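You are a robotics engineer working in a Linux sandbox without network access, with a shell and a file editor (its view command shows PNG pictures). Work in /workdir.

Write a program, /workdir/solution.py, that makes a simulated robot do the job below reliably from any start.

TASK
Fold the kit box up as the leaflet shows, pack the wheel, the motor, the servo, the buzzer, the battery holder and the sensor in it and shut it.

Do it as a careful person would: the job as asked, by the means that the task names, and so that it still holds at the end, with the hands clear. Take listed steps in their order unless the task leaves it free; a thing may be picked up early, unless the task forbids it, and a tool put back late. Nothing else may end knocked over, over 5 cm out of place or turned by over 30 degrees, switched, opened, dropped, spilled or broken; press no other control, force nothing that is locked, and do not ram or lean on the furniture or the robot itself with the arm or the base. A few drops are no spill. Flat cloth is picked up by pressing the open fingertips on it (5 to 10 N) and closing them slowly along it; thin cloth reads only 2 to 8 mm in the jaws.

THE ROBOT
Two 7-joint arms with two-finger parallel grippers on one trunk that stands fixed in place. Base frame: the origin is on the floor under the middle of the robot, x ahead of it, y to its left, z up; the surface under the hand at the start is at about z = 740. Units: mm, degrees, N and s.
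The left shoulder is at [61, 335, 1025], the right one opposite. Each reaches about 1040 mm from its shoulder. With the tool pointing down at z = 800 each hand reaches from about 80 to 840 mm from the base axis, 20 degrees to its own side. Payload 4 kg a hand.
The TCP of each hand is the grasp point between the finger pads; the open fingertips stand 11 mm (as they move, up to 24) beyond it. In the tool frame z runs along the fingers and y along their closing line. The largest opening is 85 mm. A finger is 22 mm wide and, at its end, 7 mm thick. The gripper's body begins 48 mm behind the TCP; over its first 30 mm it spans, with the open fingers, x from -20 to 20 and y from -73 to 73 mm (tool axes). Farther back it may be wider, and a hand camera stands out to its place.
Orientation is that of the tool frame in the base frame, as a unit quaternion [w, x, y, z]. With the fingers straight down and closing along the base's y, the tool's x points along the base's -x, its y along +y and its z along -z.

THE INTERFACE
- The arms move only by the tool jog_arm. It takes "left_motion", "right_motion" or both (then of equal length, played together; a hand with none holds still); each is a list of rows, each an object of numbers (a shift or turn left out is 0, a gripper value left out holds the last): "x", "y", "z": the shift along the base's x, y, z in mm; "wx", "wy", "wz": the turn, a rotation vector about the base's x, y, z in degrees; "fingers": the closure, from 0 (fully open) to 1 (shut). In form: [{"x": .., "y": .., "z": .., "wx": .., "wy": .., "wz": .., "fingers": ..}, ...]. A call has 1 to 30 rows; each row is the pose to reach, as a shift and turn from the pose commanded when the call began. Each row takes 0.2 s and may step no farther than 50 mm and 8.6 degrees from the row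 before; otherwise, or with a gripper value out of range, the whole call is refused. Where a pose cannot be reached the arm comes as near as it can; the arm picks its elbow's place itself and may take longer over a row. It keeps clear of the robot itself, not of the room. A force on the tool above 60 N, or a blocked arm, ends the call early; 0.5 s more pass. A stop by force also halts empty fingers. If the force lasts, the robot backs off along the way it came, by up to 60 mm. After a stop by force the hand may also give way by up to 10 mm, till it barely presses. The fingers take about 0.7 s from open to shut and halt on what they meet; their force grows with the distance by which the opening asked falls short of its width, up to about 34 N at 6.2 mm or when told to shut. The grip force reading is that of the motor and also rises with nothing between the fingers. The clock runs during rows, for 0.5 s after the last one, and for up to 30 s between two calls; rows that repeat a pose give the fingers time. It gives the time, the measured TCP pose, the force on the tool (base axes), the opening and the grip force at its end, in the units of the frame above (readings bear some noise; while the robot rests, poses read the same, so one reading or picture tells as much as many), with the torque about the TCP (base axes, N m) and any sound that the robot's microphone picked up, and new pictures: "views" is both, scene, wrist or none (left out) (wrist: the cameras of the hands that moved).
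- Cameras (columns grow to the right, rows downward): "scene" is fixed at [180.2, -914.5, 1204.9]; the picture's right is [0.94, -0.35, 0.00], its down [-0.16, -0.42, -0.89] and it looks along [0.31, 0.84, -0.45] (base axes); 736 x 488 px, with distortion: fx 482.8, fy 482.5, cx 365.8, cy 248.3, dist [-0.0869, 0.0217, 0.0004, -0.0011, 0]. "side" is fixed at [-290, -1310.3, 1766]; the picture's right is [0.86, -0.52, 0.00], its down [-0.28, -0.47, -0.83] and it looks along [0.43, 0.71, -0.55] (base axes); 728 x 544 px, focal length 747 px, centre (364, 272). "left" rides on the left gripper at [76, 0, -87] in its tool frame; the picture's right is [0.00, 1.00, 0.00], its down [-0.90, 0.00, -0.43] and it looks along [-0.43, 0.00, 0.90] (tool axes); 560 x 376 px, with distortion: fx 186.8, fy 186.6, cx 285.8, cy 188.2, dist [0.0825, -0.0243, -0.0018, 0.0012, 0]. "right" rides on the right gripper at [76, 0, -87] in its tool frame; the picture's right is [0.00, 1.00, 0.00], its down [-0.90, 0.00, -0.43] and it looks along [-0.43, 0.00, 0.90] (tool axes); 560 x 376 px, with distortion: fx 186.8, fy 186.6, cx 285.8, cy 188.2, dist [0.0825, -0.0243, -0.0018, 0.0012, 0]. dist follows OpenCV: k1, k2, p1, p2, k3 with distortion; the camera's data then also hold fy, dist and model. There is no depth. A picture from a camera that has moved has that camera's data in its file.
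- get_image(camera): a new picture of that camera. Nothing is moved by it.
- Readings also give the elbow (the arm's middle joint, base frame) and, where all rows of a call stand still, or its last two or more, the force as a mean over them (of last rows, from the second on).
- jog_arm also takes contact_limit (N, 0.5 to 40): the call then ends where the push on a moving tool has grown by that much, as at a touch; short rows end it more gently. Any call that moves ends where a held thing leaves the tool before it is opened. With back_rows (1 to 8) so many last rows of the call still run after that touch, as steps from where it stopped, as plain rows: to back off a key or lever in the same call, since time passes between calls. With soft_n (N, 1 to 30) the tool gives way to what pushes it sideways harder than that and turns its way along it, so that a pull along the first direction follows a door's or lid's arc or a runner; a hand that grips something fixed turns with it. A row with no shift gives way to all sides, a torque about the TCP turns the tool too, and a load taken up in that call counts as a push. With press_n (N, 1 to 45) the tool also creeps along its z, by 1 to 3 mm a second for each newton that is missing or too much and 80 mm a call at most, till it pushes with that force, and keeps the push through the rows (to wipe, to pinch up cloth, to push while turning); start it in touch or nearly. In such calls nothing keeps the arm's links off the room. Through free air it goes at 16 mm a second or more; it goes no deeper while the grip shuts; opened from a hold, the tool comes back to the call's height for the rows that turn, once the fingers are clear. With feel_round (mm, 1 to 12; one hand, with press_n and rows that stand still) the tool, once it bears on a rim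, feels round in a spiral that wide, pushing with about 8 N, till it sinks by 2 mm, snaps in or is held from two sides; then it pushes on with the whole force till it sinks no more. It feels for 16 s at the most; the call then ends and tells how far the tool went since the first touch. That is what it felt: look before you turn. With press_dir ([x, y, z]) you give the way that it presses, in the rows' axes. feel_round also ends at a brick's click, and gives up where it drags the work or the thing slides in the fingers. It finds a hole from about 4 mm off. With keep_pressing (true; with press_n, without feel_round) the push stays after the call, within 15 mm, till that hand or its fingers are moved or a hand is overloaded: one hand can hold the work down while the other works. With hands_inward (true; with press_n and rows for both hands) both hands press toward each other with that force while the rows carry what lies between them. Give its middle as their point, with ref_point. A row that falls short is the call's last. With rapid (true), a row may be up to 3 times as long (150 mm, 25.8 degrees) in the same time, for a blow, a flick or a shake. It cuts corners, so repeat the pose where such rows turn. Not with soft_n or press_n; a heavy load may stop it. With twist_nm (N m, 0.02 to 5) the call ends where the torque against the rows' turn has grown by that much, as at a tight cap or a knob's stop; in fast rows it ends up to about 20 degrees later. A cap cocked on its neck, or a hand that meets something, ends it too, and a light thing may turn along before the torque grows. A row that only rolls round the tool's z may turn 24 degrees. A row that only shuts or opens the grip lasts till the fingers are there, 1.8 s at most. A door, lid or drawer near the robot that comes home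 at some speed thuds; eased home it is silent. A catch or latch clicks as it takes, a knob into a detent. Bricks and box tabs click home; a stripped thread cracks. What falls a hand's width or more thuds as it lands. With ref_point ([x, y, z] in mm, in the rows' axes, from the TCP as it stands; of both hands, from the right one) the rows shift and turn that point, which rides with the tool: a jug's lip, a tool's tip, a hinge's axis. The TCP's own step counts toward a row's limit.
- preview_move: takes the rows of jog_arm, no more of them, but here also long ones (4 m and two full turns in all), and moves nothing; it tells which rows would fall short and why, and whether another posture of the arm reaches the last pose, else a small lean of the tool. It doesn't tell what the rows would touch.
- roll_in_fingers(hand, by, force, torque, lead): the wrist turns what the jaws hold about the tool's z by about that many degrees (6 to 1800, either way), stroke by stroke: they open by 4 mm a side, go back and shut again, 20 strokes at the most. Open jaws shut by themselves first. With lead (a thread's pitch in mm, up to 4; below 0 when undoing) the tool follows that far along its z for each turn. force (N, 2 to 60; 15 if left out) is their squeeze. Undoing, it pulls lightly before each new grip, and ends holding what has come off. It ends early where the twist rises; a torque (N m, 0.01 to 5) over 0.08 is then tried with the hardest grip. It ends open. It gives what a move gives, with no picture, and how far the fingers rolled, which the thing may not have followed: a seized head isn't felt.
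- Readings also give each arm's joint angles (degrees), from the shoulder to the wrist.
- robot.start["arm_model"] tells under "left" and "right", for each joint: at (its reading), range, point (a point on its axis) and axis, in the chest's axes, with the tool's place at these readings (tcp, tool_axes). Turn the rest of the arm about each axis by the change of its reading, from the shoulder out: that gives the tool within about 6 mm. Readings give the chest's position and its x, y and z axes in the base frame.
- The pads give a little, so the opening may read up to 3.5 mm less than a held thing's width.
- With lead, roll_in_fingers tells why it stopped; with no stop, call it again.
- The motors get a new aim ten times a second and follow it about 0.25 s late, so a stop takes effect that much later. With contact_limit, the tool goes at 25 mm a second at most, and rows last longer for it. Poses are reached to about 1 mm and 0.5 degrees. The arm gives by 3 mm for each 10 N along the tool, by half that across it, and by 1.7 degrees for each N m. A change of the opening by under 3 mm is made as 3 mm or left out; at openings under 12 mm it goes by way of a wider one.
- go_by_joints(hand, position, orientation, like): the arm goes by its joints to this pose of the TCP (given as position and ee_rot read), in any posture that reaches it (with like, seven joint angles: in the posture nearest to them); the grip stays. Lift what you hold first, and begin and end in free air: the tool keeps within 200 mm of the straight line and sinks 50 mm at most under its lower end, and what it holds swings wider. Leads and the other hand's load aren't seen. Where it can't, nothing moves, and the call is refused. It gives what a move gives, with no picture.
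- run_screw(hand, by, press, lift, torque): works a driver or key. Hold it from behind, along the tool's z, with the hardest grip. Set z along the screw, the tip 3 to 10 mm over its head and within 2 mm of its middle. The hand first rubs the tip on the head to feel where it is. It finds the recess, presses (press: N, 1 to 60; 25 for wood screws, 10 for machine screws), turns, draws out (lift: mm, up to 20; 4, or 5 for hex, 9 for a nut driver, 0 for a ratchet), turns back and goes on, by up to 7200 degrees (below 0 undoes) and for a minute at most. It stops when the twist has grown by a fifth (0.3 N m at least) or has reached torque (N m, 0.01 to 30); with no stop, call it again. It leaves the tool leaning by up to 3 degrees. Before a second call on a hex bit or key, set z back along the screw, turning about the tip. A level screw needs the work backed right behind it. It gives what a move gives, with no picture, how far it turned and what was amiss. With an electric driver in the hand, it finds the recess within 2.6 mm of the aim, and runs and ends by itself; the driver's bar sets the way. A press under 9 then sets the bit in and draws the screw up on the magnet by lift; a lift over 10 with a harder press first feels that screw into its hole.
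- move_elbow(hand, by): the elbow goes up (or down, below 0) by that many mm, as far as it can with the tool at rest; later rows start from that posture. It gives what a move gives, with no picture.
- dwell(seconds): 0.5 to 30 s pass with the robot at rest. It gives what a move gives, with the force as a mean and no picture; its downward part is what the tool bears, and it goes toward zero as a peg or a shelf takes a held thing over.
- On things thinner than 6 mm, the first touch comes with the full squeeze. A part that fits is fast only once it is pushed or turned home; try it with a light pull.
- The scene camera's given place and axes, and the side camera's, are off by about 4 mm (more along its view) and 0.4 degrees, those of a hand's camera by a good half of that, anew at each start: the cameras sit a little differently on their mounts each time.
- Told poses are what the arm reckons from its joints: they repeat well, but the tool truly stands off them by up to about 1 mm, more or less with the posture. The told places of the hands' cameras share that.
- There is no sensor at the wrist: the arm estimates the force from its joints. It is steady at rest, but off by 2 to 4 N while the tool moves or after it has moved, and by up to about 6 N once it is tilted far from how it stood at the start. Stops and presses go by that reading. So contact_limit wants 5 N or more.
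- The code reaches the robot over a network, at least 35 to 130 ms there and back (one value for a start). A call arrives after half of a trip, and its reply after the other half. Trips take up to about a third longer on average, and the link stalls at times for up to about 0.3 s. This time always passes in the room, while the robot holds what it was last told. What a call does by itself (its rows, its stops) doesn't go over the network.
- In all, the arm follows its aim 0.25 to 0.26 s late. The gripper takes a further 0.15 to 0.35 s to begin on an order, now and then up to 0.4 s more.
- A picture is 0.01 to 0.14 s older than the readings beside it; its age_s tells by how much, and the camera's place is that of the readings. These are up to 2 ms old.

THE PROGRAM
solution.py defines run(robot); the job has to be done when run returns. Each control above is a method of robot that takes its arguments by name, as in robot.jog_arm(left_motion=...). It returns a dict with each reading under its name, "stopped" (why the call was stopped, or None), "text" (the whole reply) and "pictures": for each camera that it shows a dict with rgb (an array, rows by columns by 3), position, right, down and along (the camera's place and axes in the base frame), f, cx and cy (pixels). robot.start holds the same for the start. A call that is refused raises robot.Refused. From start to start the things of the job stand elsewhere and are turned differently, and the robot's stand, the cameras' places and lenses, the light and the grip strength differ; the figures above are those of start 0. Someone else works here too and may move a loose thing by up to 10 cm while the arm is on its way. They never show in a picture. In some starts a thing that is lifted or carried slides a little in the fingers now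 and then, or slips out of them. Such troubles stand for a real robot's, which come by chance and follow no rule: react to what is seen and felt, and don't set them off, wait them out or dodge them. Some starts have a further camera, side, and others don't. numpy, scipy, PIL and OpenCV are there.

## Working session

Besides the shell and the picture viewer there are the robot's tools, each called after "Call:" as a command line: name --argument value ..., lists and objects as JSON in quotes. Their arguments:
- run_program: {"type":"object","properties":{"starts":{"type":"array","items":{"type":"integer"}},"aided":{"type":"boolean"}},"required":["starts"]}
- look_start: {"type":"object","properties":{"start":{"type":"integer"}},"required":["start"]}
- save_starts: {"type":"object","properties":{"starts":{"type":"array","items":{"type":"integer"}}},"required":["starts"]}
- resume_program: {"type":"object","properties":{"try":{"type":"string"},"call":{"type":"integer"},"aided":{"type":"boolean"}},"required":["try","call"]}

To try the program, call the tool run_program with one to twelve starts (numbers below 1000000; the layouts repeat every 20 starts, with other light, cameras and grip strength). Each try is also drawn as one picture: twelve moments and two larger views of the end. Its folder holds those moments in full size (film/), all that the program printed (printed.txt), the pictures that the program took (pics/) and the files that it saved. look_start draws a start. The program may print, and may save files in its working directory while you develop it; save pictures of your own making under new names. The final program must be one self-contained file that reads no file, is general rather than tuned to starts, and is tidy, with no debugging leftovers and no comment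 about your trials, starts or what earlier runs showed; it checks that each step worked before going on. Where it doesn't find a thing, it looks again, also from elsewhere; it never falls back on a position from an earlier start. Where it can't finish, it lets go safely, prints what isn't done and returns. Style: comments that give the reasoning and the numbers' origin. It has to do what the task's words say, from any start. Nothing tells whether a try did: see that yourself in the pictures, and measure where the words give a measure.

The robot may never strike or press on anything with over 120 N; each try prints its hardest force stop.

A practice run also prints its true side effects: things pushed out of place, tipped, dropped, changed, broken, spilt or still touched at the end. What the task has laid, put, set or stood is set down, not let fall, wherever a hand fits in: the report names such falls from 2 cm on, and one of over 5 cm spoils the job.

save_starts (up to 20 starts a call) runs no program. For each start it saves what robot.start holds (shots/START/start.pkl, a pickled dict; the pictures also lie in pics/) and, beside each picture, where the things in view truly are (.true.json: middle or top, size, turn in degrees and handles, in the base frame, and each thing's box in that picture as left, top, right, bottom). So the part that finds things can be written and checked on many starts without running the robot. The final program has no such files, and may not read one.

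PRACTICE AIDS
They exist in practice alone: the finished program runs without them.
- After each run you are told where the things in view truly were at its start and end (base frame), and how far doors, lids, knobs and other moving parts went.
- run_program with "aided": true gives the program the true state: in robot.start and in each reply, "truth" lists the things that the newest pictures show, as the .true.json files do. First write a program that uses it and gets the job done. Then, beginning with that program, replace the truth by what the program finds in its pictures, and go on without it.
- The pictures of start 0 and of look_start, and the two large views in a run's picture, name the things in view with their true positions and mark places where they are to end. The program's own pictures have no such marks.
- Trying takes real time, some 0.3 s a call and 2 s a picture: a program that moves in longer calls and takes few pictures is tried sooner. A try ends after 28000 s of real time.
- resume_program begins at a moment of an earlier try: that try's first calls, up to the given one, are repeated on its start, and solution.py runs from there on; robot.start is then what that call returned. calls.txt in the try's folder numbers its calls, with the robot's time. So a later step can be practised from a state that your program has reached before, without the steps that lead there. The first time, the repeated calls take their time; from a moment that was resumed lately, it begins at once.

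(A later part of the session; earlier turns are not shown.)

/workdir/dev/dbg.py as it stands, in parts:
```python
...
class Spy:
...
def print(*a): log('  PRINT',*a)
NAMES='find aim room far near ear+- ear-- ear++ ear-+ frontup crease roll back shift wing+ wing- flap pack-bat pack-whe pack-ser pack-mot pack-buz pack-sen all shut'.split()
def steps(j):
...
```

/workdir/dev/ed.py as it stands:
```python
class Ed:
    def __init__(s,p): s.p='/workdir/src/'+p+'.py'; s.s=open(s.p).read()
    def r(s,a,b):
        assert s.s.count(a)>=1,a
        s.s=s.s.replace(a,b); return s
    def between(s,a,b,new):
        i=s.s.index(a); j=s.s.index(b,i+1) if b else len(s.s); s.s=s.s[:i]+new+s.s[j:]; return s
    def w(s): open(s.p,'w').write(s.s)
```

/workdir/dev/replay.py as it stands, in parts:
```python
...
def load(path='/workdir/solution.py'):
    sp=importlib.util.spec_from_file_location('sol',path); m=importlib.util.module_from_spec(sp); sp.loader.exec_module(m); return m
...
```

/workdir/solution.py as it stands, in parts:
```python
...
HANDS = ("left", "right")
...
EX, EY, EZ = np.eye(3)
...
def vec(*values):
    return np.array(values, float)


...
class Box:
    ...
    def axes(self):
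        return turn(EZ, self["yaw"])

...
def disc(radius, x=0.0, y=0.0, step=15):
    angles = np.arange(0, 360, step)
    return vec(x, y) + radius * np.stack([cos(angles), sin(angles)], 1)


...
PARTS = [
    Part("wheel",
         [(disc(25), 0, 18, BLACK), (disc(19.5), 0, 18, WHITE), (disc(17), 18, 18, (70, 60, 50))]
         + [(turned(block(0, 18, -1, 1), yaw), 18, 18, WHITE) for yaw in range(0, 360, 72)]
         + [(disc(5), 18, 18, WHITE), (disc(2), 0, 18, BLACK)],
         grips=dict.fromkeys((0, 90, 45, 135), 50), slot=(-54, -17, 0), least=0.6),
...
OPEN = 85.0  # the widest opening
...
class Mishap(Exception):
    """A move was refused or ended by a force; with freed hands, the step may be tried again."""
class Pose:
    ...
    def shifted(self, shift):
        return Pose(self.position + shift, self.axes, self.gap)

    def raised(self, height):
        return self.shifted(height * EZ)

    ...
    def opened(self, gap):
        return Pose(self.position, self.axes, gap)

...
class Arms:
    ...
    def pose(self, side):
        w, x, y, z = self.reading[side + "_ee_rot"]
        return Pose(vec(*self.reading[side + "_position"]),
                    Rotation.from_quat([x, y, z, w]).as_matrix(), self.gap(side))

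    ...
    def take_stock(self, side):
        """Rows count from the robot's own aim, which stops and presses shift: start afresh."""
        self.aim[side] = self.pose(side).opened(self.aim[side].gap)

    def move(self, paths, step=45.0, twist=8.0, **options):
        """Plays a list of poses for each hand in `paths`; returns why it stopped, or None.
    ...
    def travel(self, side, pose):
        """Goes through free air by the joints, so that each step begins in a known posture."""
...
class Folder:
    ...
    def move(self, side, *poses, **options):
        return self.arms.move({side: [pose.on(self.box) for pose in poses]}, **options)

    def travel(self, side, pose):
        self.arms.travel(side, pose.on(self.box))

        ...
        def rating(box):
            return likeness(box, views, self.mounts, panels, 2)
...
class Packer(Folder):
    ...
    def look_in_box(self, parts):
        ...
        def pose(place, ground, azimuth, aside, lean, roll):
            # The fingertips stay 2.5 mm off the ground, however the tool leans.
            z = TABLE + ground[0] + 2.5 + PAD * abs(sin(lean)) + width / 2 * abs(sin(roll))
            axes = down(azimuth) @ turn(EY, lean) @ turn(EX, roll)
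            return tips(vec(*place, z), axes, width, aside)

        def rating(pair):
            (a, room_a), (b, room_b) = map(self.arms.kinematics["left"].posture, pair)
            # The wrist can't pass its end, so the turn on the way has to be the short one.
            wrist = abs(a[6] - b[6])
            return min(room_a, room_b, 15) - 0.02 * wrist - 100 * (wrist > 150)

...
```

```bash
cd /workdir && ./mkd "" "" 115_start18404 pack-mot && cat >> solution.py <<'E'
_restore=restore
def restore(robot,blob):
    j=_restore(robot,blob); j.balked=[]; j.vacant=[]; j.handled={PARTS[3]:vec(560,200)}
    for h in HANDS: j.arms.take_stock(h)
    j.look_in_box(PARTS[:3])
    return j
Spy.job=property(lambda s:s.__dict__.get('_job') or type('J',(),{'arms':type('A',(),{'holding':{}})}),lambda s,v:s.__dict__.update(_job=v))
Spy.step='resume'
E
python3 -m py_compile solution.py; sed -i "s/pack-bat pack-whe pack-ser pack-mot pack-buz pack-sen/pack-whe pack-mot pack-ser pack-buz pack-bat pack-sen/" dev/dbg.py; tail -12 solution.py | cut -c1-150
```

```text
    b=j.box; _fe(j,side,rake,edge); log(f"  touch {SPY.n} {(j.box.origin-b.origin)@(b.axes@rake.out):.1f} F{np.linalg.norm(j.arms.force(side)[:2]):.0f
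Job.feel_edge=feel_edge
UNTIL=''; VERBOSE=''.split(',')
RESUME=('pack-mot',390,'gASV2QoAAAAAAAB9lCiMBm1vdW50c5R9lCiMBGxlZnSUjBZudW1weS5fY29yZS5tdWx0aWFycmF5lIwMX3JlY29uc3RydWN0lJOUjAVudW1weZSMB25kYXJyYXmUk5
_restore=restore
def restore(robot,blob):
    j=_restore(robot,blob); j.balked=[]; j.vacant=[]; j.handled={PARTS[3]:vec(560,200)}
    for h in HANDS: j.arms.take_stock(h)
    j.look_in_box(PARTS[:3])
    return j
Spy.job=property(lambda s:s.__dict__.get('_job') or type('J',(),{'arms':type('A',(),{'holding':{}})}),lambda s,v:s.__dict__.update(_job=v))
Spy.step='resume'resume at call 390
```

Call:
resume_program --try "114_start18404" --call 411 --aided true

```text
start 18404: the program ran to its end; ended at 1326 s after 141 calls; force stops 0; side effects: none; picture: runs/116_start18404/film.png
truly, at the start (base frame, mm): kit box middle [517.0, -138.0, 741.0], turned 178.0 degrees; wheel middle [622.0, 240.0, 758.0], turned -112.0 degrees; kit box inside top [517.0, -139.0, 743.0], turned 178.0 degrees; motor middle [536.0, 271.0, 760.0], turned -20.0 degrees; servo middle [507.0, 198.0, 759.0], turned -25.0 degrees; buzzer middle [591.0, 162.0, 758.0], turned -27.0 degrees; battery holder middle [446.0, 307.0, 758.0], turned -24.0 degrees; sensor middle [417.0, 232.0, 758.0], turned -19.0 degrees; goods board middle [513.0, 237.0, 744.0], turned -112.0 degrees; kit box right side middle [394.0, -134.0, 741.0], turned to 0.0 degrees (shut 90.0, open 0.0); kit box right front ear middle [398.0, -17.0, 741.0], turned to -0.0 degrees (shut 90.0, open 0.0); kit box front wall middle [521.0, -19.0, 741.0], turned to -0.0 degrees (shut 90.0, open 0.0); kit box wall top middle [522.0, 10.0, 741.0], turned to -0.0 degrees (shut 90.0, open 0.0); kit box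 inner wall middle [523.0, 40.0, 741.0], turned to -0.0 degrees (shut 90.0, open 0.0); kit box right back ear middle [391.0, -252.0, 741.0], turned to 0.0 degrees (shut 90.0, open 0.0); kit box back wall middle [514.0, -256.0, 741.0], turned to -0.0 degrees (shut 90.0, open 0.0)
truly, at the end (base frame, mm): kit box middle [460.0, -197.0, 741.0], turned -179.0 degrees; wheel middle [407.0, -223.0, 752.0], turned 145.0 degrees; kit box inside top [460.0, -198.0, 743.0], turned -179.0 degrees; motor middle [466.0, -234.0, 754.0], turned -89.0 degrees; servo middle [511.0, -222.0, 753.0], turned 1.0 degrees; buzzer middle [419.0, -155.0, 752.0], turned -105.0 degrees; battery holder middle [472.0, -161.0, 752.0], turned -90.0 degrees; sensor middle [519.0, -165.0, 752.0], turned 0.0 degrees; kit box right lid wing middle [368.0, -201.0, 773.0], turned to 89.4 degrees (shut 90.0, open 0.0); kit box right side middle [364.0, -198.0, 768.0], turned to 89.7 degrees (shut 90.0, open 0.0); kit box lid middle [460.0, -204.0, 794.0], turned to 92.8 degrees (shut 90.0, open 0.0); kit box right back ear middle [394.0, -286.0, 768.0], turned to 89.5 degrees (shut 90.0, open 0.0); kit box right front ear middle [392.0, -109.0, 768.0], turned to 89.6 degrees (shut 90.0, open 0.0); kit box wall top middle [459.0, -108.0, 794.0], turned to 93.7 degrees (shut 90.0, open 0.0); kit box back wall middle [461.0, -289.0, 768.0], turned to 87.6 degrees (shut 90.0, open 0.0); kit box lid flap middle [459.0, -116.0, 771.0], turned to 87.0 degrees (shut 90.0, open 0.0)
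truly, parts that move: kit box right side turns from 90 (shut) to 0 (open) degrees: 0 at the start, 0 to 147.2 on the way, 89.7 at the end; kit box right front ear turns from 90 (shut) to 0 (open) degrees: -0 at the start, -29 to 156.5 on the way, 89.6 at the end; kit box front wall turns from 90 (shut) to 0 (open) degrees: -0 at the start, -0 to 90.5 on the way, 89.5 at the end; kit box wall top turns from 90 (shut) to 0 (open) degrees: -0 at the start, -0 to 98.1 on the way, 93.7 at the end; kit box inner wall turns from 90 (shut) to 0 (open) degrees: -0 at the start, -0.3 to 108.8 on the way, 85.5 at the end; kit box right back ear turns from 90 (shut) to 0 (open) degrees: 0 at the start, -28.9 to 156 on the way, 89.5 at the end; kit box back wall turns from 90 (shut) to 0 (open) degrees: -0 at the start, -0 to 90.5 on the way, 87.6 at the end; kit box left back ear turns from 90 (shut) to 0 (open) degrees: 0 at the start, -42 to 155.7 on the way, 89.5 at the end
```

```bash
cd /workdir && sed -n '1,/# pack-buz/p' runs/116_start18404/log.txt | cut -c1-190 | head -70; ls runs/116_start18404/pics/*.png | head -20
```

```text
  look 393 459,-198,0.2 d[-0.2, -0.3, -0.3] err[-0.2, -0.8, 0.2] q0.88 (flap 59)
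  see 393 whe r100 0.22 [404.0, -216.0] g3 err[0.1, 1.1],0 z3 tilt0 in box [-55.0, -18.0]
  see 393 mot r100 0.28 [464.0, -236.0] g3 err[1.0, -0.7],-1 z3 tilt0 in box [5.0, -38.0]
  see 393 ser r100 0.19 [509.0, -222.0] g3 err[-0.7, -0.3],1 z3 tilt0 in box [50.0, -25.0]
# pack-mot call 393 t=953 real 0
  see 396 buz r280 NONE -0.09 ([506.0, -73.0, 749.0], 0) 
  see 396 bat r280 0.29 [445.0, 307.0] g9 err[-0.8, -0.5],0 z9 tilt0
  see 396 sen r280 0.32 [415.0, 231.0] g9 err[-1.5, -1.2],1 z9 tilt0
  see 399 buz r280 0.10 [506.0, -72.0] g0 err[-0.4, 0.4],38 z0 tilt0
  see 402 buz r120 NONE -0.01 ([506.0, -73.0, 749.0], 0) 
    rolled h30 0.56 [507.0, -76.0] g0 
    rolled h18 0.64 [506.0, -71.0] g0 
    rolled h30 0.56 [507.0, -76.0] g0 
  gap 406 29.4
  STOP 411 stopped in row 22 (left hand): the force on the tool changed by as much as was asked; the commanded pose now l
  look 417 459,-198,0.2 d[-0.3, -0.1, -0.1] err[-0.5, -0.9, 0.2] q0.92 (flap 59)
  see 417 buz r100 0.28 [417.0, -157.0] g3 err[0.9, -0.5],-1 z3 tilt0 in box [-41.0, 41.0]
# pack-buz call 417 t=1037 real 56
runs/116_start18404/pics/461_left.png
runs/116_start18404/pics/464_left.png
runs/116_start18404/pics/468_left.png
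runs/116_start18404/pics/471_left.png
runs/116_start18404/pics/474_left.png
runs/116_start18404/pics/490_left.png
runs/116_start18404/pics/493_left.png
runs/116_start18404/pics/509_left.png
runs/116_start18404/pics/512_left.png
runs/116_start18404/pics/528_left.png
runs/116_start18404/pics/531_left.png
runs/116_start18404/pics/534_left.png
runs/116_start18404/pics/550_left.png
runs/116_start18404/pics/553_left.png
runs/116_start18404/pics/568_left.png
runs/116_start18404/pics/574_left.png
runs/116_start18404/pics/608_left.png
```

```bash
cd /workdir && python3 - <<'E'
import json,glob,numpy as np
P={}
for d in sorted(glob.glob('shots/*')):
    th={}
    for f in glob.glob(d+'/**/*.true.json',recursive=True):
        t=json.load(open(f)); t=t.get('things',t) if isinstance(t,dict) else t
        for x in t: th[x['name']]=x
    ys=[(th[n]['centre'][0],th[n]['centre'][1]) for n in ('wheel','motor','servo','buzzer','battery holder','sensor') if n in th]
    if ys:
        a=np.array(ys); print(d,len(ys),a.min(0),a.max(0), th.get('goods board',{}).get('centre'))
E
grep -h "isn't where" -B3 -A4 runs/1*/log.txt | grep "see" | cut -c1-120 | head -40
```

```text
shots/0 6 [449. 155.] [654. 305.] [545.0, 233.0, 744.0]
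shots/1 6 [346. 202.] [545. 381.] None
shots/10 6 [419. 178.] [621. 301.] [514.0, 237.0, 744.0]
shots/11 6 [447. 188.] [644. 371.] [551.0, 284.0, 744.0]
shots/12 6 [320. 213.] [525. 358.] None
shots/13 6 [417. 235.] [566. 440.] None
shots/14 6 [376. 272.] [552. 472.] [460.0, 377.0, 744.0]
shots/15 6 [330. 183.] [518. 267.] [418.0, 225.0, 744.0]
shots/16 6 [282. 185.] [478. 286.] None
shots/17 6 [369. 186.] [560. 275.] None
shots/18 6 [348. 192.] [543. 377.] None
shots/19 6 [367. 177.] [496. 381.] [429.0, 273.0, 744.0]
shots/2 6 [383. 265.] [580. 370.] None
shots/3 6 [406. 248.] [595. 333.] [506.0, 289.0, 744.0]
shots/4 6 [417. 161.] [622. 307.] [513.0, 237.0, 744.0]
shots/5 6 [398. 164.] [591. 259.] [488.0, 213.0, 744.0]
shots/6 6 [464. 137.] [614. 342.] [542.0, 246.0, 744.0]
shots/7 6 [417. 175.] [537. 376.] [479.0, 282.0, 744.0]
shots/8 6 [414. 204.] [618. 346.] [522.0, 272.0, 744.0]
shots/9 6 [343. 207.] [543. 322.] None
  see 445 sen r280 0.01 [368.0, 432.0] g0 err[-10.4, -2.2],-2 z9 tilt0
  see 448 sen r120 0.46 [426.0, 394.0] g9 err[-0.7, 1.1],0 z9 tilt0
  PRINT The sensor isn't where it was seen.
  see 451 sen r120 0.41 [426.0, 395.0] g9 err[-1.6, 1.1],0 z9 tilt0
  see 368 bat r100 NONE -0.22 ([470.0, 175.0, 758.0], 0) 
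  see 371 bat r280 0.19 [465.0, 171.0] g0 err[-0.4, -6.2],0 z9 tilt0
  see 374 bat r120 NONE -0.01 ([470.0, 175.0, 758.0], 0) 
  PRINT The battery holder isn't where it was seen.
  see 377 bat r280 0.20 [465.0, 171.0] g0 err[0.1, -6.3],0 z9 tilt0
  see 380 bat r120 NONE -0.01 ([470.0, 175.0, 758.0], 0) 
  PRINT The battery holder isn't where it was seen.
  see 383 bat r280 0.20 [465.0, 171.0] g0 err[0.2, -6.7],0 z9 tilt0
  see 386 bat r120 NONE -0.01 ([470.0, 175.0, 758.0], 0) 
  PRINT The battery holder isn't where it was seen.
  see 389 bat r280 0.19 [465.0, 171.0] g0 err[-0.3, -6.3],0 z9 tilt0
  see 392 bat r120 NONE -0.01 ([470.0, 175.0, 758.0], 0) 
  PRINT The battery holder isn't where it was seen.
  see 395 bat r280 0.19 [465.0, 171.0] g0 err[-0.3, -6.0],0 z9 tilt0
  see 398 bat r120 NONE -0.00 ([470.0, 175.0, 758.0], 0) 
  PRINT The battery holder isn't where it was seen.
  see 401 bat r280 0.19 [465.0, 171.0] g0 err[-0.3, -6.0],0 z9 tilt0
  see 404 bat r120 NONE -0.01 ([470.0, 175.0, 758.0], 0) 
  PRINT The battery holder isn't where it was seen.
  see 407 bat r280 0.20 [465.0, 171.0] g0 err[-0.3, -6.3],-1 z9 tilt0
  see 410 bat r120 0.00 [470.0, 175.0] g9 err[0.1, -0.1],0 z9 tilt0
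  see 520 mot r100 NONE -0.18 ([497.0, -46.0, 751.0], 0) 
  see 523 mot r280 0.18 [495.0, -24.0] g0 err[-21.6, -0.8],1 z0 tilt0
  see 526 mot r120 0.28 [496.0, -46.0] g0 err[-0.3, -1.2],0 z0 tilt0
  PRINT The motor isn't where it was seen.
  see 529 mot r120 0.26 [495.0, -45.0] g0 err[-0.8, -1.9],-1 z0 tilt0
  see 481 buz r100 0.06 [405.0, -124.0] g3 err[1.4, -1.6],31 z-4 tilt90 in box [-53.0, 75.0]
  see 484 buz r120 NONE -0.07 ([406.0, -126.0, 758.0], 90) 
  PRINT The buzzer isn't where it was seen.
  see 487 buz r280 NONE -0.18 ([406.0, -126.0, 758.0], 90) 
  see 490 buz r280 NONE -0.23 ([406.0, -126.0, 758.0], 90) 
  see 493 buz r280 NONE -0.16 ([406.0, -126.0, 758.0], 90) 
  see 496 buz r280 NONE -0.18 ([406.0, -126.0, 758.0], 90) 
  see 499 buz r280 0.03 [403.0, -126.0] g3 err[2.9, 0.1],31 z-4 tilt90 in box [-54.0, 73.0]
  see 502 buz r120 NONE -0.06 ([406.0, -126.0, 758.0], 90) 
  PRINT The buzzer isn't where it was seen.
```

```bash
cd /workdir && python3 - <<'E'
import sys; sys.path.insert(0,'dev')
from ed import Ed
e=Ed('f_pack')
e.r("""            arms.travel("left", take.opened(OPEN).raised(above))
        except Mishap:""","""            self.approach(take.opened(OPEN).raised(above))
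        except Mishap:""")
e.r("""    def pick_up(self, part):
""","""    def approach(self, pose):
        \"\"\"The hand spans 110 mm from its axis, so it feels its way where the wall may be.\"\"\"
        self.arms.travel("left", pose.shifted(min(ROOM_WALL - 110 - pose.position[1], 0) * EY))
        if pose.position[1] > ROOM_WALL - 110 and self.arms.move({"left": [pose]},
                                                                 contact_limit=15):
            raise Mishap("something is in the way of the left hand")

    def pick_up(self, part):
""")
e.r("""            # The room's wall may stand as near as y = 480: the camera is best kept away from it.
            camera = pair[0].position + 76 * pair[0].axes[:, 0]
            return rating(pair) - 0.3 * max(camera[1] - 420, 0)""","""            # The camera stands out the farthest, and is best kept 60 mm from the room's wall.
            camera = pair[0].position + 76 * pair[0].axes[:, 0]
            return rating(pair) - 0.3 * max(camera[1] + 60 - ROOM_WALL, 0)""")
e.r("""WAYS = disc(1, step=5).T
""","""ROOM_WALL = 480.0  # the room's wall, left of the table, may stand as near as this y
WAYS = disc(1, step=5).T
""")
e.r("""        self.arms.travel("left", pose.shifted(min(ROOM_WALL - 110 - pose.position[1], 0) * EY))
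        if pose.position[1] > ROOM_WALL - 110 and self.arms.move({"left": [pose]},
                                                                 contact_limit=15):
""","""        slow = max(pose.position[1] + 110 - ROOM_WALL, 0)
        self.arms.travel("left", pose.shifted(-slow * EY))
        if slow and self.arms.move({"left": [pose]}, contact_limit=15):
""")
e.w()
E
grep -n "ROOM_WALL\|480" src/*.py; ./mk src/[a-z]_*.py; awk 'length>100' solution.py; ./mkd && cat dev/inject.py >> solution.py && python3 -m py_compile solution.py
```

```text
src/f_pack.py:8:ROOM_WALL = 480.0  # the room's wall, left of the table, may stand as near as this y
src/f_pack.py:179:            return rating(pair) - 0.3 * max(camera[1] + 60 - ROOM_WALL, 0)
src/f_pack.py:199:        slow = max(pose.position[1] + 110 - ROOM_WALL, 0)
```

Call:
run_program --starts '[20014,20033,20041,20078,20087,20104,20116,20130]' --aided true

```text
start 20014: the program ran to its end; ended at 1628 s after 628 calls; force stops 0; side effects: none; picture: runs/117_start20014/film.png
truly, at the start (base frame, mm): kit box middle [441.0, -39.0, 741.0], turned -173.0 degrees; wheel middle [552.0, 321.0, 758.0], turned -144.0 degrees; kit box inside top [441.0, -41.0, 743.0], turned -173.0 degrees; motor middle [497.0, 394.0, 760.0], turned -52.0 degrees; servo middle [433.0, 348.0, 759.0], turned -57.0 degrees; buzzer middle [484.0, 272.0, 758.0], turned -59.0 degrees; battery holder middle [440.0, 472.0, 758.0], turned -56.0 degrees; sensor middle [376.0, 425.0, 758.0], turned -51.0 degrees; goods board middle [460.0, 377.0, 744.0], turned -144.0 degrees; kit box front wall middle [427.0, 78.0, 741.0], turned to -0.0 degrees (shut 90.0, open 0.0); kit box right front ear middle [305.0, 63.0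, 741.0], turned to -0.0 degrees (shut 90.0, open 0.0); kit box wall top middle [423.0, 108.0, 741.0], turned to -0.0 degrees (shut 90.0, open 0.0); kit box inner wall middle [420.0, 137.0, 741.0], turned to -0.0 degrees (shut 90.0, open 0.0); kit box right side middle [318.0, -54.0, 741.0], turned to 0.0 degrees (shut 90.0, open 0.0); kit box left front ear middle [549.0, 92.0, 741.0], turned to -0.0 degrees (shut 90.0, open 0.0); kit box left side middle [563.0, -25.0, 741.0], turned to 0.0 degrees (shut 90.0, open 0.0)
truly, at the end (base frame, mm): kit box middle [457.0, -199.0, 741.0], turned 180.0 degrees; wheel middle [402.0, -215.0, 752.0], turned 166.0 degrees; kit box inside top [457.0, -200.0, 743.0], turned 180.0 degrees; battery holder middle [470.0, -164.0, 752.0], turned -91.0 degrees; sensor middle [516.0, -168.0, 752.0], turned 180.0 degrees; kit box right lid wing middle [365.0, -202.0, 773.0], turned to 91.7 degrees (shut 90.0, open 0.0); kit box right side middle [360.0, -198.0, 768.0], turned to 89.4 degrees (shut 90.0, open 0.0); kit box lid middle [457.0, -206.0, 794.0], turned to 93.0 degrees (shut 90.0, open 0.0); kit box right back ear middle [389.0, -287.0, 768.0], turned to 89.5 degrees (shut 90.0, open 0.0); kit box right front ear middle [390.0, -110.0, 768.0], turned to 89.6 degrees (shut 90.0, open 0.0); kit box wall top middle [457.0, -110.0, 794.0], turned to 92.2 degrees (shut 90.0, open 0.0); kit box back wall middle [456.0, -291.0, 768.0], turned to 87.7 degrees (shut 90.0, open 0.0); kit box lid flap middle [457.0, -119.0, 770.0], turned to 86.8 degrees (shut 90.0, open 0.0); kit box inner wall middle [457.0, -114.0, 768.0], turned to 87.1 degrees (shut 90.0, open 0.0); kit box front wall middle [457.0, -107.0, 768.0], turned to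 89.5 degrees (shut 90.0, open 0.0); kit box left back ear middle [524.0, -288.0, 768.0], turned to 89.5 degrees (shut 90.0, open 0.0)
truly, parts that move: kit box front wall turns from 90 (shut) to 0 (open) degrees: -0 at the start, -0 to 90.5 on the way, 89.5 at the end; kit box right front ear turns from 90 (shut) to 0 (open) degrees: -0 at the start, -35.7 to 155.6 on the way, 89.6 at the end; kit box wall top turns from 90 (shut) to 0 (open) degrees: -0 at the start, -0 to 98.4 on the way, 92.2 at the end; kit box inner wall turns from 90 (shut) to 0 (open) degrees: -0 at the start, -0.5 to 109.3 on the way, 87.1 at the end; kit box right side turns from 90 (shut) to 0 (open) degrees: 0 at the start, 0 to 148.7 on the way, 89.4 at the end; kit box left front ear turns from 90 (shut) to 0 (open) degrees: -0 at the start, -54.5 to 155.9 on the way, 89.6 at the end; kit box left side turns from 90 (shut) to 0 (open) degrees: 0 at the start, 0 to 153.8 on the way, 89.4 at the end; kit box back wall turns from 90 (shut) to 0 (open) degrees: -0 at the start, -0 to 90.5 on the way, 87.7 at the end

start 20033: the program ran to its end; ended at 1909 s after 781 calls; force stops 0; side effects: none; picture: runs/117_start20033/film.png
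truly, at the start (base frame, mm): kit box middle [454.0, -42.0, 741.0], turned 161.0 degrees; wheel middle [488.0, 441.0, 758.0], turned -23.0 degrees; kit box inside top [454.0, -44.0, 743.0], turned 161.0 degrees; motor middle [454.0, 356.0, 760.0], turned 69.0 degrees; servo middle [527.0, 324.0, 759.0], turned 64.0 degrees; buzzer middle [566.0, 408.0, 758.0], turned 62.0 degrees; battery holder middle [417.0, 267.0, 758.0], turned 65.0 degrees; sensor middle [490.0, 236.0, 758.0], turned 70.0 degrees; kit box right front ear middle [377.0, 109.0, 741.0], turned to -0.0 degrees (shut 90.0, open 0.0); kit box right side middle [338.0, -2.0, 741.0], turned to 0.0 degrees (shut 90.0, open 0.0); kit box front wall middle [493.0, 69.0, 741.0], turned to -0.0 degrees (shut 90.0, open 0.0); kit box wall top middle [503.0, 97.0, 741.0], turned to -0.0 degrees (shut 90.0, open 0.0); kit box inner wall middle [513.0, 125.0, 741.0], turned to -0.0 degrees (shut 90.0, open 0.0); kit box right back ear middle [299.0, -112.0, 741.0], turned to 0.0 degrees (shut 90.0, open 0.0); kit box back wall middle [415.0, -154.0, 741.0], turned to -0.0 degrees (shut 90.0, open 0.0); kit box left front ear middle [609.0, 28.0, 741.0], turned to -0.0 degrees (shut 90.0, open 0.0)
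truly, at the end (base frame, mm): kit box middle [460.0, -196.0, 741.0], turned -179.0 degrees; wheel middle [407.0, -213.0, 752.0], turned -107.0 degrees; kit box inside top [460.0, -197.0, 743.0], turned -179.0 degrees; motor middle [468.0, -233.0, 754.0], turned -88.0 degrees; servo middle [511.0, -220.0, 753.0], turned 1.0 degrees; buzzer middle [418.0, -154.0, 752.0], turned -80.0 degrees; battery holder middle [482.0, -139.0, 752.0], turned -179.0 degrees; sensor middle [523.0, -168.0, 752.0], turned -179.0 degrees; kit box right lid wing middle [368.0, -201.0, 773.0], turned to 90.1 degrees (shut 90.0, open 0.0); kit box right side middle [363.0, -197.0, 768.0], turned to 89.6 degrees (shut 90.0, open 0.0); kit box lid middle [460.0, -203.0, 793.0], turned to 93.0 degrees (shut 90.0, open 0.0); kit box right back ear middle [394.0, -285.0, 768.0], turned to 89.5 degrees (shut 90.0, open 0.0); kit box right front ear middle [391.0, -108.0, 768.0], turned to 89.6 degrees (shut 90.0, open 0.0); kit box wall top middle [458.0, -107.0, 794.0], turned to 93.3 degrees (shut 90.0, open 0.0); kit box back wall middle [462.0, -288.0, 768.0], turned to 87.7 degrees (shut 90.0, open 0.0); kit box lid flap middle [458.0, -115.0, 770.0], turned to 86.7 degrees (shut 90.0, open 0.0)
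truly, parts that move: kit box right front ear turns from 90 (shut) to 0 (open) degrees: -0 at the start, -33.4 to 156 on the way, 89.6 at the end; kit box right side turns from 90 (shut) to 0 (open) degrees: 0 at the start, 0 to 148.2 on the way, 89.6 at the end; kit box front wall turns from 90 (shut) to 0 (open) degrees: -0 at the start, -0 to 90.5 on the way, 89.5 at the end; kit box wall top turns from 90 (shut) to 0 (open) degrees: -0 at the start, -0.3 to 98.1 on the way, 93.3 at the end; kit box inner wall turns from 90 (shut) to 0 (open) degrees: -0 at the start, -0.9 to 109 on the way, 86 at the end; kit box right back ear turns from 90 (shut) to 0 (open) degrees: 0 at the start, -33.4 to 156.7 on the way, 89.5 at the end; kit box back wall turns from 90 (shut) to 0 (open) degrees: -0 at the start, -0 to 90.5 on the way, 87.7 at the end; kit box left front ear turns from 90 (shut) to 0 (open) degrees: -0 at the start, -55 to 156 on the way, 89.6 at the end

start 20041: the program ran to its end; ended at 1242 s after 553 calls; force stops 0; side effects: kit sensor was dropped, not set down; sensor was let fall 6 cm into its place; picture: runs/117_start20041/film.png
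truly, at the start (base frame, mm): kit box middle [423.0, -122.0, 741.0], turned 162.0 degrees; wheel middle [346.0, 313.0, 758.0], turned 53.0 degrees; kit box inside top [422.0, -124.0, 743.0], turned 162.0 degrees; motor middle [420.0, 260.0, 760.0], turned 145.0 degrees; servo middle [468.0, 323.0, 759.0], turned 140.0 degrees; buzzer middle [396.0, 381.0, 758.0], turned 138.0 degrees; battery holder middle [498.0, 202.0, 758.0], turned 141.0 degrees; sensor middle [545.0, 266.0, 758.0], turned 146.0 degrees; kit box front wall middle [459.0, -9.0, 741.0], turned to -0.0 degrees (shut 90.0, open 0.0); kit box wall top middle [468.0, 19.0, 741.0], turned to -0.0 degrees (shut 90.0, open 0.0); kit box inner wall middle [476.0, 47.0, 741.0], turned to -0.0 degrees (shut 90.0, open 0.0); kit box left front ear middle [576.0, -47.0, 741.0], turned to -0.0 degrees (shut 90.0, open 0.0); kit box right front ear middle [341.0, 27.0, 741.0], turned to -0.0 degrees (shut 90.0, open 0.0); kit box left side middle [540.0, -159.0, 741.0], turned to 0.0 degrees (shut 90.0, open 0.0); kit box right side middle [305.0, -85.0, 741.0], turned to 0.0 degrees (shut 90.0, open 0.0); goods board middle [451.0, 287.0, 744.0], turned 53.0 degrees
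truly, at the end (base frame, mm): kit box middle [458.0, -193.0, 741.0], turned 179.0 degrees; wheel middle [405.0, -210.0, 752.0], turned -37.0 degrees; kit box inside top [458.0, -195.0, 743.0], turned 179.0 degrees; motor middle [462.0, -233.0, 754.0], turned 90.0 degrees; servo middle [508.0, -219.0, 753.0], turned -179.0 degrees; buzzer middle [417.0, -151.0, 752.0], turned 91.0 degrees; battery holder middle [470.0, -159.0, 752.0], turned 90.0 degrees; sensor middle [527.0, -173.0, 752.0], turned -95.0 degrees; kit box right lid wing middle [366.0, -196.0, 773.0], turned to 92.1 degrees (shut 90.0, open 0.0); kit box right side middle [361.0, -192.0, 768.0], turned to 89.3 degrees (shut 90.0, open 0.0); kit box lid middle [458.0, -200.0, 794.0], turned to 92.6 degrees (shut 90.0, open 0.0); kit box right back ear middle [389.0, -281.0, 768.0], turned to 89.5 degrees (shut 90.0, open 0.0); kit box back wall middle [457.0, -286.0, 768.0], turned to 87.6 degrees (shut 90.0, open 0.0); kit box right front ear middle [391.0, -104.0, 768.0], turned to 89.6 degrees (shut 90.0, open 0.0); kit box wall top middle [459.0, -105.0, 794.0], turned to 91.2 degrees (shut 90.0, open 0.0); kit box lid flap middle [459.0, -113.0, 772.0], turned to 87.1 degrees (shut 90.0, open 0.0)
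truly, parts that move: kit box front wall turns from 90 (shut) to 0 (open) degrees: -0 at the start, -0 to 90.5 on the way, 89.5 at the end; kit box wall top turns from 90 (shut) to 0 (open) degrees: -0 at the start, -0 to 97.6 on the way, 91.2 at the end; kit box inner wall turns from 90 (shut) to 0 (open) degrees: -0 at the start, -0.6 to 108.8 on the way, 88 at the end; kit box left front ear turns from 90 (shut) to 0 (open) degrees: -0 at the start, -57.9 to 156.1 on the way, 89.6 at the end; kit box right front ear turns from 90 (shut) to 0 (open) degrees: -0 at the start, -35.1 to 156.1 on the way, 89.6 at the end; kit box left side turns from 90 (shut) to 0 (open) degrees: 0 at the start, 0 to 154.7 on the way, 89.6 at the end; kit box right side turns from 90 (shut) to 0 (open) degrees: 0 at the start, 0 to 148.6 on the way, 89.3 at the end; kit box back wall turns from 90 (shut) to 0 (open) degrees: -0 at the start, -0 to 90.5 on the way, 87.6 at the end

start 20078: the program ran to its end; ended at 1360 s after 575 calls; force stops 0; side effects: none; picture: runs/117_start20078/film.png
truly, at the start (base frame, mm): kit box middle [376.0, -79.0, 741.0], turned -179.0 degrees; wheel middle [543.0, 255.0, 758.0], turned -131.0 degrees; kit box inside top [376.0, -81.0, 743.0], turned -179.0 degrees; motor middle [473.0, 314.0, 760.0], turned -39.0 degrees; servo middle [421.0, 254.0, 759.0], turned -44.0 degrees; buzzer middle [488.0, 192.0, 758.0], turned -46.0 degrees; battery holder middle [401.0, 377.0, 758.0], turned -43.0 degrees; sensor middle [348.0, 317.0, 758.0], turned -38.0 degrees; kit box left side middle [499.0, -77.0, 741.0], turned to 0.0 degrees (shut 90.0, open 0.0); kit box left front ear middle [497.0, 40.0, 741.0], turned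 to -0.0 degrees (shut 90.0, open 0.0); kit box front wall middle [374.0, 39.0, 741.0], turned to -0.0 degrees (shut 90.0, open 0.0); goods board middle [441.0, 289.0, 744.0], turned -131.0 degrees; kit box wall top middle [374.0, 69.0, 741.0], turned to -0.0 degrees (shut 90.0, open 0.0); kit box left back ear middle [501.0, -195.0, 741.0], turned to 0.0 degrees (shut 90.0, open 0.0); kit box back wall middle [378.0, -197.0, 741.0], turned to -0.0 degrees (shut 90.0, open 0.0); kit box inner wall middle [373.0, 98.0, 741.0], turned to -0.0 degrees (shut 90.0, open 0.0)
truly, at the end (base frame, mm): kit box middle [442.0, -200.0, 741.0], turned -180.0 degrees; wheel middle [382.0, -217.0, 752.0], turned -90.0 degrees; kit box inside top [442.0, -201.0, 743.0], turned -180.0 degrees; motor middle [439.0, -249.0, 754.0], turned -173.0 degrees; servo middle [493.0, -225.0, 753.0], turned 0.0 degrees; buzzer middle [400.0, -157.0, 752.0], turned -87.0 degrees; battery holder middle [454.0, -164.0, 752.0], turned -90.0 degrees; sensor middle [498.0, -168.0, 752.0], turned 0.0 degrees; kit box right lid wing middle [350.0, -204.0, 773.0], turned to 90.4 degrees (shut 90.0, open 0.0); kit box right side middle [345.0, -200.0, 768.0], turned to 89.4 degrees (shut 90.0, open 0.0); kit box lid middle [442.0, -207.0, 794.0], turned to 92.9 degrees (shut 90.0, open 0.0); kit box right back ear middle [375.0, -288.0, 768.0], turned to 89.5 degrees (shut 90.0, open 0.0); kit box right front ear middle [374.0, -111.0, 768.0], turned to 89.6 degrees (shut 90.0, open 0.0); kit box wall top middle [442.0, -111.0, 794.0], turned to 90.8 degrees (shut 90.0, open 0.0); kit box back wall middle [442.0, -292.0, 768.0], turned to 87.6 degrees (shut 90.0, open 0.0); kit box lid flap middle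 [442.0, -119.0, 771.0], turned to 86.8 degrees (shut 90.0, open 0.0)
truly, parts that move: kit box left side turns from 90 (shut) to 0 (open) degrees: 0 at the start, 0 to 154.1 on the way, 89.4 at the end; kit box left front ear turns from 90 (shut) to 0 (open) degrees: -0 at the start, -55.9 to 155.9 on the way, 89.6 at the end; kit box front wall turns from 90 (shut) to 0 (open) degrees: -0 at the start, -0 to 90.5 on the way, 89.5 at the end; kit box wall top turns from 90 (shut) to 0 (open) degrees: -0 at the start, -0 to 98.4 on the way, 90.8 at the end; kit box left back ear turns from 90 (shut) to 0 (open) degrees: 0 at the start, -55.9 to 156.2 on the way, 89.5 at the end; kit box back wall turns from 90 (shut) to 0 (open) degrees: -0 at the start, -0 to 90.5 on the way, 87.6 at the end; kit box inner wall turns from 90 (shut) to 0 (open) degrees: -0 at the start, -0.1 to 108.5 on the way, 88.4 at the end; kit box right back ear turns from 90 (shut) to 0 (open) degrees: 0 at the start, -37.4 to 156.2 on the way, 89.5 at the end

start 20087: the program ran to its end; ended at 1370 s after 565 calls; force stops 0; side effects: none; picture: runs/117_start20087/film.png
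truly, at the start (base frame, mm): kit box middle [488.0, -133.0, 741.0], turned -162.0 degrees; wheel middle [500.0, 175.0, 758.0], turned 168.0 degrees; kit box inside top [489.0, -134.0, 743.0], turned -162.0 degrees; motor middle [517.0, 265.0, 760.0], turned -100.0 degrees; servo middle [440.0, 282.0, 759.0], turned -105.0 degrees; buzzer middle [417.0, 193.0, 758.0], turned -107.0 degrees; battery holder middle [537.0, 360.0, 758.0], turned -104.0 degrees; sensor middle [459.0, 376.0, 758.0], turned -99.0 degrees; kit box front wall middle [451.0, -20.0, 741.0], turned to -0.0 degrees (shut 90.0, open 0.0); kit box wall top middle [442.0, 8.0, 741.0], turned to -0.0 degrees (shut 90.0, open 0.0); kit box inner wall middle [432.0, 36.0, 741.0], turned to -0.0 degrees (shut 90.0, open 0.0); kit box right front ear middle [335.0, -60.0, 741.0], turned to -0.0 degrees (shut 90.0, open 0.0); kit box right side middle [372.0, -172.0, 741.0], turned to 0.0 degrees (shut 90.0, open 0.0); kit box left front ear middle [568.0, 18.0, 741.0], turned to -0.0 degrees (shut 90.0, open 0.0); kit box left side middle [605.0, -94.0, 741.0], turned to 0.0 degrees (shut 90.0, open 0.0); goods board middle [479.0, 282.0, 744.0], turned 168.0 degrees
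truly, at the end (base frame, mm): kit box middle [459.0, -198.0, 741.0], turned 180.0 degrees; wheel middle [404.0, -216.0, 752.0], turned -161.0 degrees; kit box inside top [459.0, -199.0, 743.0], turned 180.0 degrees; motor middle [462.0, -234.0, 754.0], turned -90.0 degrees; servo middle [511.0, -224.0, 753.0], turned -180.0 degrees; buzzer middle [418.0, -155.0, 752.0], turned -90.0 degrees; battery holder middle [470.0, -162.0, 752.0], turned 90.0 degrees; sensor middle [516.0, -166.0, 752.0], turned -180.0 degrees; kit box right lid wing middle [368.0, -201.0, 773.0], turned to 91.7 degrees (shut 90.0, open 0.0); kit box right side middle [362.0, -197.0, 768.0], turned to 89.6 degrees (shut 90.0, open 0.0); kit box lid middle [459.0, -205.0, 794.0], turned to 92.9 degrees (shut 90.0, open 0.0); kit box right back ear middle [391.0, -286.0, 768.0], turned to 89.5 degrees (shut 90.0, open 0.0); kit box right front ear middle [392.0, -109.0, 768.0], turned to 89.6 degrees (shut 90.0, open 0.0); kit box wall top middle [459.0, -109.0, 794.0], turned to 93.3 degrees (shut 90.0, open 0.0); kit box back wall middle [459.0, -290.0, 768.0], turned to 87.6 degrees (shut 90.0, open 0.0); kit box lid flap middle [459.0, -117.0, 771.0], turned to 86.9 degrees (shut 90.0, open 0.0)
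truly, parts that move: kit box front wall turns from 90 (shut) to 0 (open) degrees: -0 at the start, -0 to 90.6 on the way, 89.5 at the end; kit box wall top turns from 90 (shut) to 0 (open) degrees: -0 at the start, -0 to 98.3 on the way, 93.3 at the end; kit box inner wall turns from 90 (shut) to 0 (open) degrees: -0 at the start, -0.7 to 109.4 on the way, 86 at the end; kit box right front ear turns from 90 (shut) to 0 (open) degrees: -0 at the start, -35.8 to 156.2 on the way, 89.6 at the end; kit box right side turns from 90 (shut) to 0 (open) degrees: 0 at the start, 0 to 148.8 on the way, 89.6 at the end; kit box left front ear turns from 90 (shut) to 0 (open) degrees: -0 at the start, -49.8 to 156.3 on the way, 89.6 at the end; kit box left side turns from 90 (shut) to 0 (open) degrees: 0 at the start, 0 to 152.5 on the way, 89.6 at the end; kit box back wall turns from 90 (shut) to 0 (open) degrees: -0 at the start, -0 to 90.5 on the way, 87.6 at the end

start 20104: the program ran to its end; ended at 1364 s after 585 calls; force stops 0; side effects: none; picture: runs/117_start20104/film.png
truly, at the start (base frame, mm): kit box middle [517.0, -138.0, 741.0], turned 178.0 degrees; wheel middle [622.0, 239.0, 758.0], turned -112.0 degrees; kit box inside top [517.0, -140.0, 743.0], turned 178.0 degrees; motor middle [536.0, 271.0, 760.0], turned -20.0 degrees; servo middle [507.0, 198.0, 759.0], turned -25.0 degrees; buzzer middle [591.0, 161.0, 758.0], turned -27.0 degrees; battery holder middle [446.0, 307.0, 758.0], turned -24.0 degrees; sensor middle [417.0, 232.0, 758.0], turned -19.0 degrees; kit box front wall middle [521.0, -20.0, 741.0], turned to -0.0 degrees (shut 90.0, open 0.0); kit box wall top middle [522.0, 10.0, 741.0], turned to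 -0.0 degrees (shut 90.0, open 0.0); kit box left side middle [640.0, -142.0, 741.0], turned to 0.0 degrees (shut 90.0, open 0.0); kit box left front ear middle [644.0, -24.0, 741.0], turned to -0.0 degrees (shut 90.0, open 0.0); kit box inner wall middle [523.0, 40.0, 741.0], turned to -0.0 degrees (shut 90.0, open 0.0); kit box right side middle [394.0, -134.0, 741.0], turned to 0.0 degrees (shut 90.0, open 0.0); kit box right front ear middle [398.0, -17.0, 741.0], turned to -0.0 degrees (shut 90.0, open 0.0); goods board middle [513.0, 237.0, 744.0], turned -112.0 degrees
truly, at the end (base frame, mm): kit box middle [458.0, -196.0, 741.0], turned 179.0 degrees; wheel middle [404.0, -214.0, 752.0], turned 52.0 degrees; kit box inside top [458.0, -198.0, 743.0], turned 179.0 degrees; motor middle [454.0, -249.0, 754.0], turned -1.0 degrees; servo middle [510.0, -224.0, 753.0], turned -1.0 degrees; buzzer middle [419.0, -152.0, 752.0], turned -88.0 degrees; battery holder middle [471.0, -161.0, 752.0], turned 89.0 degrees; sensor middle [518.0, -168.0, 752.0], turned -1.0 degrees; kit box right lid wing middle [366.0, -199.0, 773.0], turned to 90.9 degrees (shut 90.0, open 0.0); kit box right side middle [362.0, -195.0, 768.0], turned to 89.8 degrees (shut 90.0, open 0.0); kit box lid middle [458.0, -204.0, 794.0], turned to 93.0 degrees (shut 90.0, open 0.0); kit box right back ear middle [389.0, -284.0, 768.0], turned to 89.5 degrees (shut 90.0, open 0.0); kit box right front ear middle [392.0, -107.0, 768.0], turned to 89.6 degrees (shut 90.0, open 0.0); kit box wall top middle [460.0, -108.0, 794.0], turned to 94.6 degrees (shut 90.0, open 0.0); kit box back wall middle [457.0, -289.0, 768.0], turned to 87.6 degrees (shut 90.0, open 0.0); kit box lid flap middle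 [460.0, -116.0, 771.0], turned to 86.8 degrees (shut 90.0, open 0.0)
truly, parts that move: kit box front wall turns from 90 (shut) to 0 (open) degrees: -0 at the start, -0 to 90.6 on the way, 89.5 at the end; kit box wall top turns from 90 (shut) to 0 (open) degrees: -0 at the start, -0 to 98.4 on the way, 94.6 at the end; kit box left side turns from 90 (shut) to 0 (open) degrees: 0 at the start, 0 to 151.1 on the way, 89.8 at the end; kit box left front ear turns from 90 (shut) to 0 (open) degrees: -0 at the start, -44.5 to 156.1 on the way, 89.6 at the end; kit box inner wall turns from 90 (shut) to 0 (open) degrees: -0 at the start, -0.6 to 108.7 on the way, 84.6 at the end; kit box right side turns from 90 (shut) to 0 (open) degrees: 0 at the start, 0 to 147.7 on the way, 89.8 at the end; kit box right front ear turns from 90 (shut) to 0 (open) degrees: -0 at the start, -31.2 to 156.1 on the way, 89.6 at the end; kit box back wall turns from 90 (shut) to 0 (open) degrees: -0 at the start, -0 to 90.5 on the way, 87.6 at the end

start 20116: the program ran to its end; ended at 1431 s after 584 calls; force stops 0; side effects: none; picture: runs/117_start20116/film.png
truly, at the start (base frame, mm): kit box middle [382.0, -95.0, 741.0], turned 168.0 degrees; wheel middle [469.0, 286.0, 758.0], turned -84.0 degrees; kit box inside top [382.0, -97.0, 743.0], turned 168.0 degrees; motor middle [378.0, 275.0, 760.0], turned 8.0 degrees; servo middle [386.0, 196.0, 759.0], turned 3.0 degrees; buzzer middle [478.0, 203.0, 758.0], turned 1.0 degrees; battery holder middle [282.0, 265.0, 758.0], turned 4.0 degrees; sensor middle [291.0, 185.0, 758.0], turned 9.0 degrees; goods board middle [374.0, 234.0, 744.0], turned -84.0 degrees; kit box left side middle [502.0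, -121.0, 741.0], turned to 0.0 degrees (shut 90.0, open 0.0); kit box left front ear middle [527.0, -6.0, 741.0], turned to -0.0 degrees (shut 90.0, open 0.0); kit box front wall middle [407.0, 21.0, 741.0], turned to -0.0 degrees (shut 90.0, open 0.0); kit box wall top middle [413.0, 50.0, 741.0], turned to -0.0 degrees (shut 90.0, open 0.0); kit box inner wall middle [419.0, 79.0, 741.0], turned to -0.0 degrees (shut 90.0, open 0.0); box leaflet middle [706.0, -183.0, 873.0], turned -82.0 degrees; kit box left back ear middle [478.0, -236.0, 741.0], turned to 0.0 degrees (shut 90.0, open 0.0)
truly, at the end (base frame, mm): kit box middle [447.0, -195.0, 741.0], turned 179.0 degrees; wheel middle [394.0, -211.0, 752.0], turned -90.0 degrees; kit box inside top [447.0, -196.0, 743.0], turned 179.0 degrees; motor middle [452.0, -231.0, 754.0], turned -91.0 degrees; servo middle [498.0, -221.0, 753.0], turned 179.0 degrees; buzzer middle [407.0, -154.0, 752.0], turned -111.0 degrees; battery holder middle [461.0, -160.0, 752.0], turned -91.0 degrees; sensor middle [506.0, -166.0, 752.0], turned -1.0 degrees; kit box right lid wing middle [355.0, -197.0, 773.0], turned to 90.3 degrees (shut 90.0, open 0.0); kit box right side middle [351.0, -193.0, 768.0], turned to 89.8 degrees (shut 90.0, open 0.0); kit box lid middle [447.0, -202.0, 794.0], turned to 92.9 degrees (shut 90.0, open 0.0); kit box right back ear middle [379.0, -282.0, 768.0], turned to 89.5 degrees (shut 90.0, open 0.0); kit box right front ear middle [381.0, -105.0, 768.0], turned to 89.6 degrees (shut 90.0, open 0.0); kit box wall top middle [449.0, -106.0, 794.0], turned to 94.2 degrees (shut 90.0, open 0.0); kit box back wall middle [446.0, -287.0, 768.0], turned to 87.6 degrees (shut 90.0, open 0.0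); kit box lid flap middle [448.0, -114.0, 771.0], turned to 86.8 degrees (shut 90.0, open 0.0)
truly, parts that move: kit box left side turns from 90 (shut) to 0 (open) degrees: 0 at the start, 0 to 156.3 on the way, 89.9 at the end; kit box left front ear turns from 90 (shut) to 0 (open) degrees: -0 at the start, -63.1 to 156.7 on the way, 89.6 at the end; kit box front wall turns from 90 (shut) to 0 (open) degrees: -0 at the start, -0 to 90.5 on the way, 89.5 at the end; kit box wall top turns from 90 (shut) to 0 (open) degrees: -0 at the start, -0.2 to 97.9 on the way, 94.2 at the end; kit box inner wall turns from 90 (shut) to 0 (open) degrees: -0 at the start, -0.7 to 109 on the way, 85 at the end; kit box left back ear turns from 90 (shut) to 0 (open) degrees: 0 at the start, -63 to 155.7 on the way, 89.5 at the end; kit box back wall turns from 90 (shut) to 0 (open) degrees: -0 at the start, -0 to 90.5 on the way, 87.6 at the end; kit box right back ear turns from 90 (shut) to 0 (open) degrees: 0 at the start, -33.2 to 155.6 on the way, 89.5 at the end

start 20130: the program ran to its end; ended at 1969 s after 798 calls; force stops 0; side effects: kit buzzer was dropped, not set down; buzzer was let fall 7 cm into its place; picture: runs/117_start20130/film.png
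truly, at the start (base frame, mm): kit box middle [521.0, -98.0, 741.0], turned 179.0 degrees; wheel middle [602.0, 301.0, 758.0], turned -77.0 degrees; kit box inside top [521.0, -100.0, 743.0], turned 179.0 degrees; motor middle [513.0, 278.0, 760.0], turned 15.0 degrees; servo middle [531.0, 201.0, 759.0], turned 10.0 degrees; buzzer middle [621.0, 219.0, 758.0], turned 8.0 degrees; battery holder middle [419.0, 256.0, 758.0], turned 11.0 degrees; sensor middle [438.0, 178.0, 758.0], turned 16.0 degrees; kit box left side middle [644.0, -101.0, 741.0], turned to 0.0 degrees (shut 90.0, open 0.0); kit box front wall middle [524.0, 20.0, 741.0], turned to -0.0 degrees (shut 90.0, open 0.0); kit box back wall middle [518.0, -216.0, 741.0], turned to -0.0 degrees (shut 90.0, open 0.0); kit box right side middle [398.0, -95.0, 741.0], turned to 0.0 degrees (shut 90.0, open 0.0); kit box wall top middle [525.0, 50.0, 741.0], turned to -0.0 degrees (shut 90.0, open 0.0); kit box left front ear middle [647.0, 16.0, 741.0], turned to -0.0 degrees (shut 90.0, open 0.0); kit box left back ear middle [641.0, -219.0, 741.0], turned to 0.0 degrees (shut 90.0, open 0.0); kit box inner wall middle [526.0, 79.0, 741.0], turned to -0.0 degrees (shut 90.0, open 0.0)
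truly, at the end (base frame, mm): kit box middle [447.0, -192.0, 741.0], turned 179.0 degrees; wheel middle [392.0, -209.0, 752.0], turned 145.0 degrees; kit box inside top [447.0, -194.0, 743.0], turned 179.0 degrees; motor middle [452.0, -229.0, 754.0], turned -91.0 degrees; servo middle [498.0, -219.0, 753.0], turned 0.0 degrees; buzzer middle [406.0, -149.0, 752.0], turned -89.0 degrees; battery holder middle [459.0, -155.0, 760.0], turned 90.0 degrees; sensor middle [501.0, -160.0, 752.0], turned 177.0 degrees; kit box right lid wing middle [355.0, -195.0, 773.0], turned to 90.0 degrees (shut 90.0, open 0.0); kit box right side middle [350.0, -191.0, 768.0], turned to 89.4 degrees (shut 90.0, open 0.0); kit box lid middle [447.0, -199.0, 794.0], turned to 92.9 degrees (shut 90.0, open 0.0); kit box right back ear middle [378.0, -280.0, 768.0], turned to 89.5 degrees (shut 90.0, open 0.0); kit box right front ear middle [380.0, -103.0, 768.0], turned to 89.6 degrees (shut 90.0, open 0.0); kit box back wall middle [445.0, -285.0, 768.0], turned to 87.6 degrees (shut 90.0, open 0.0); kit box wall top middle [448.0, -104.0, 794.0], turned to 91.4 degrees (shut 90.0, open 0.0); kit box lid flap middle [448.0, -112.0, 771.0], turned to 86.9 degrees (shut 90.0, open 0.0)
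truly, parts that move: kit box left side turns from 90 (shut) to 0 (open) degrees: 0 at the start, 0 to 151.6 on the way, 90.3 at the end; kit box front wall turns from 90 (shut) to 0 (open) degrees: -0 at the start, -0 to 90.5 on the way, 89.5 at the end; kit box back wall turns from 90 (shut) to 0 (open) degrees: -0 at the start, -0 to 90.5 on the way, 87.6 at the end; kit box right side turns from 90 (shut) to 0 (open) degrees: 0 at the start, 0 to 148.8 on the way, 89.4 at the end; kit box wall top turns from 90 (shut) to 0 (open) degrees: -0 at the start, -0.2 to 97.8 on the way, 91.4 at the end; kit box left front ear turns from 90 (shut) to 0 (open) degrees: -0 at the start, -46.4 to 157 on the way, 89.6 at the end; kit box left back ear turns from 90 (shut) to 0 (open) degrees: 0 at the start, -46.3 to 156 on the way, 89.5 at the end; kit box inner wall turns from 90 (shut) to 0 (open) degrees: -0 at the start, -0.7 to 108.9 on the way, 87.9 at the end
```

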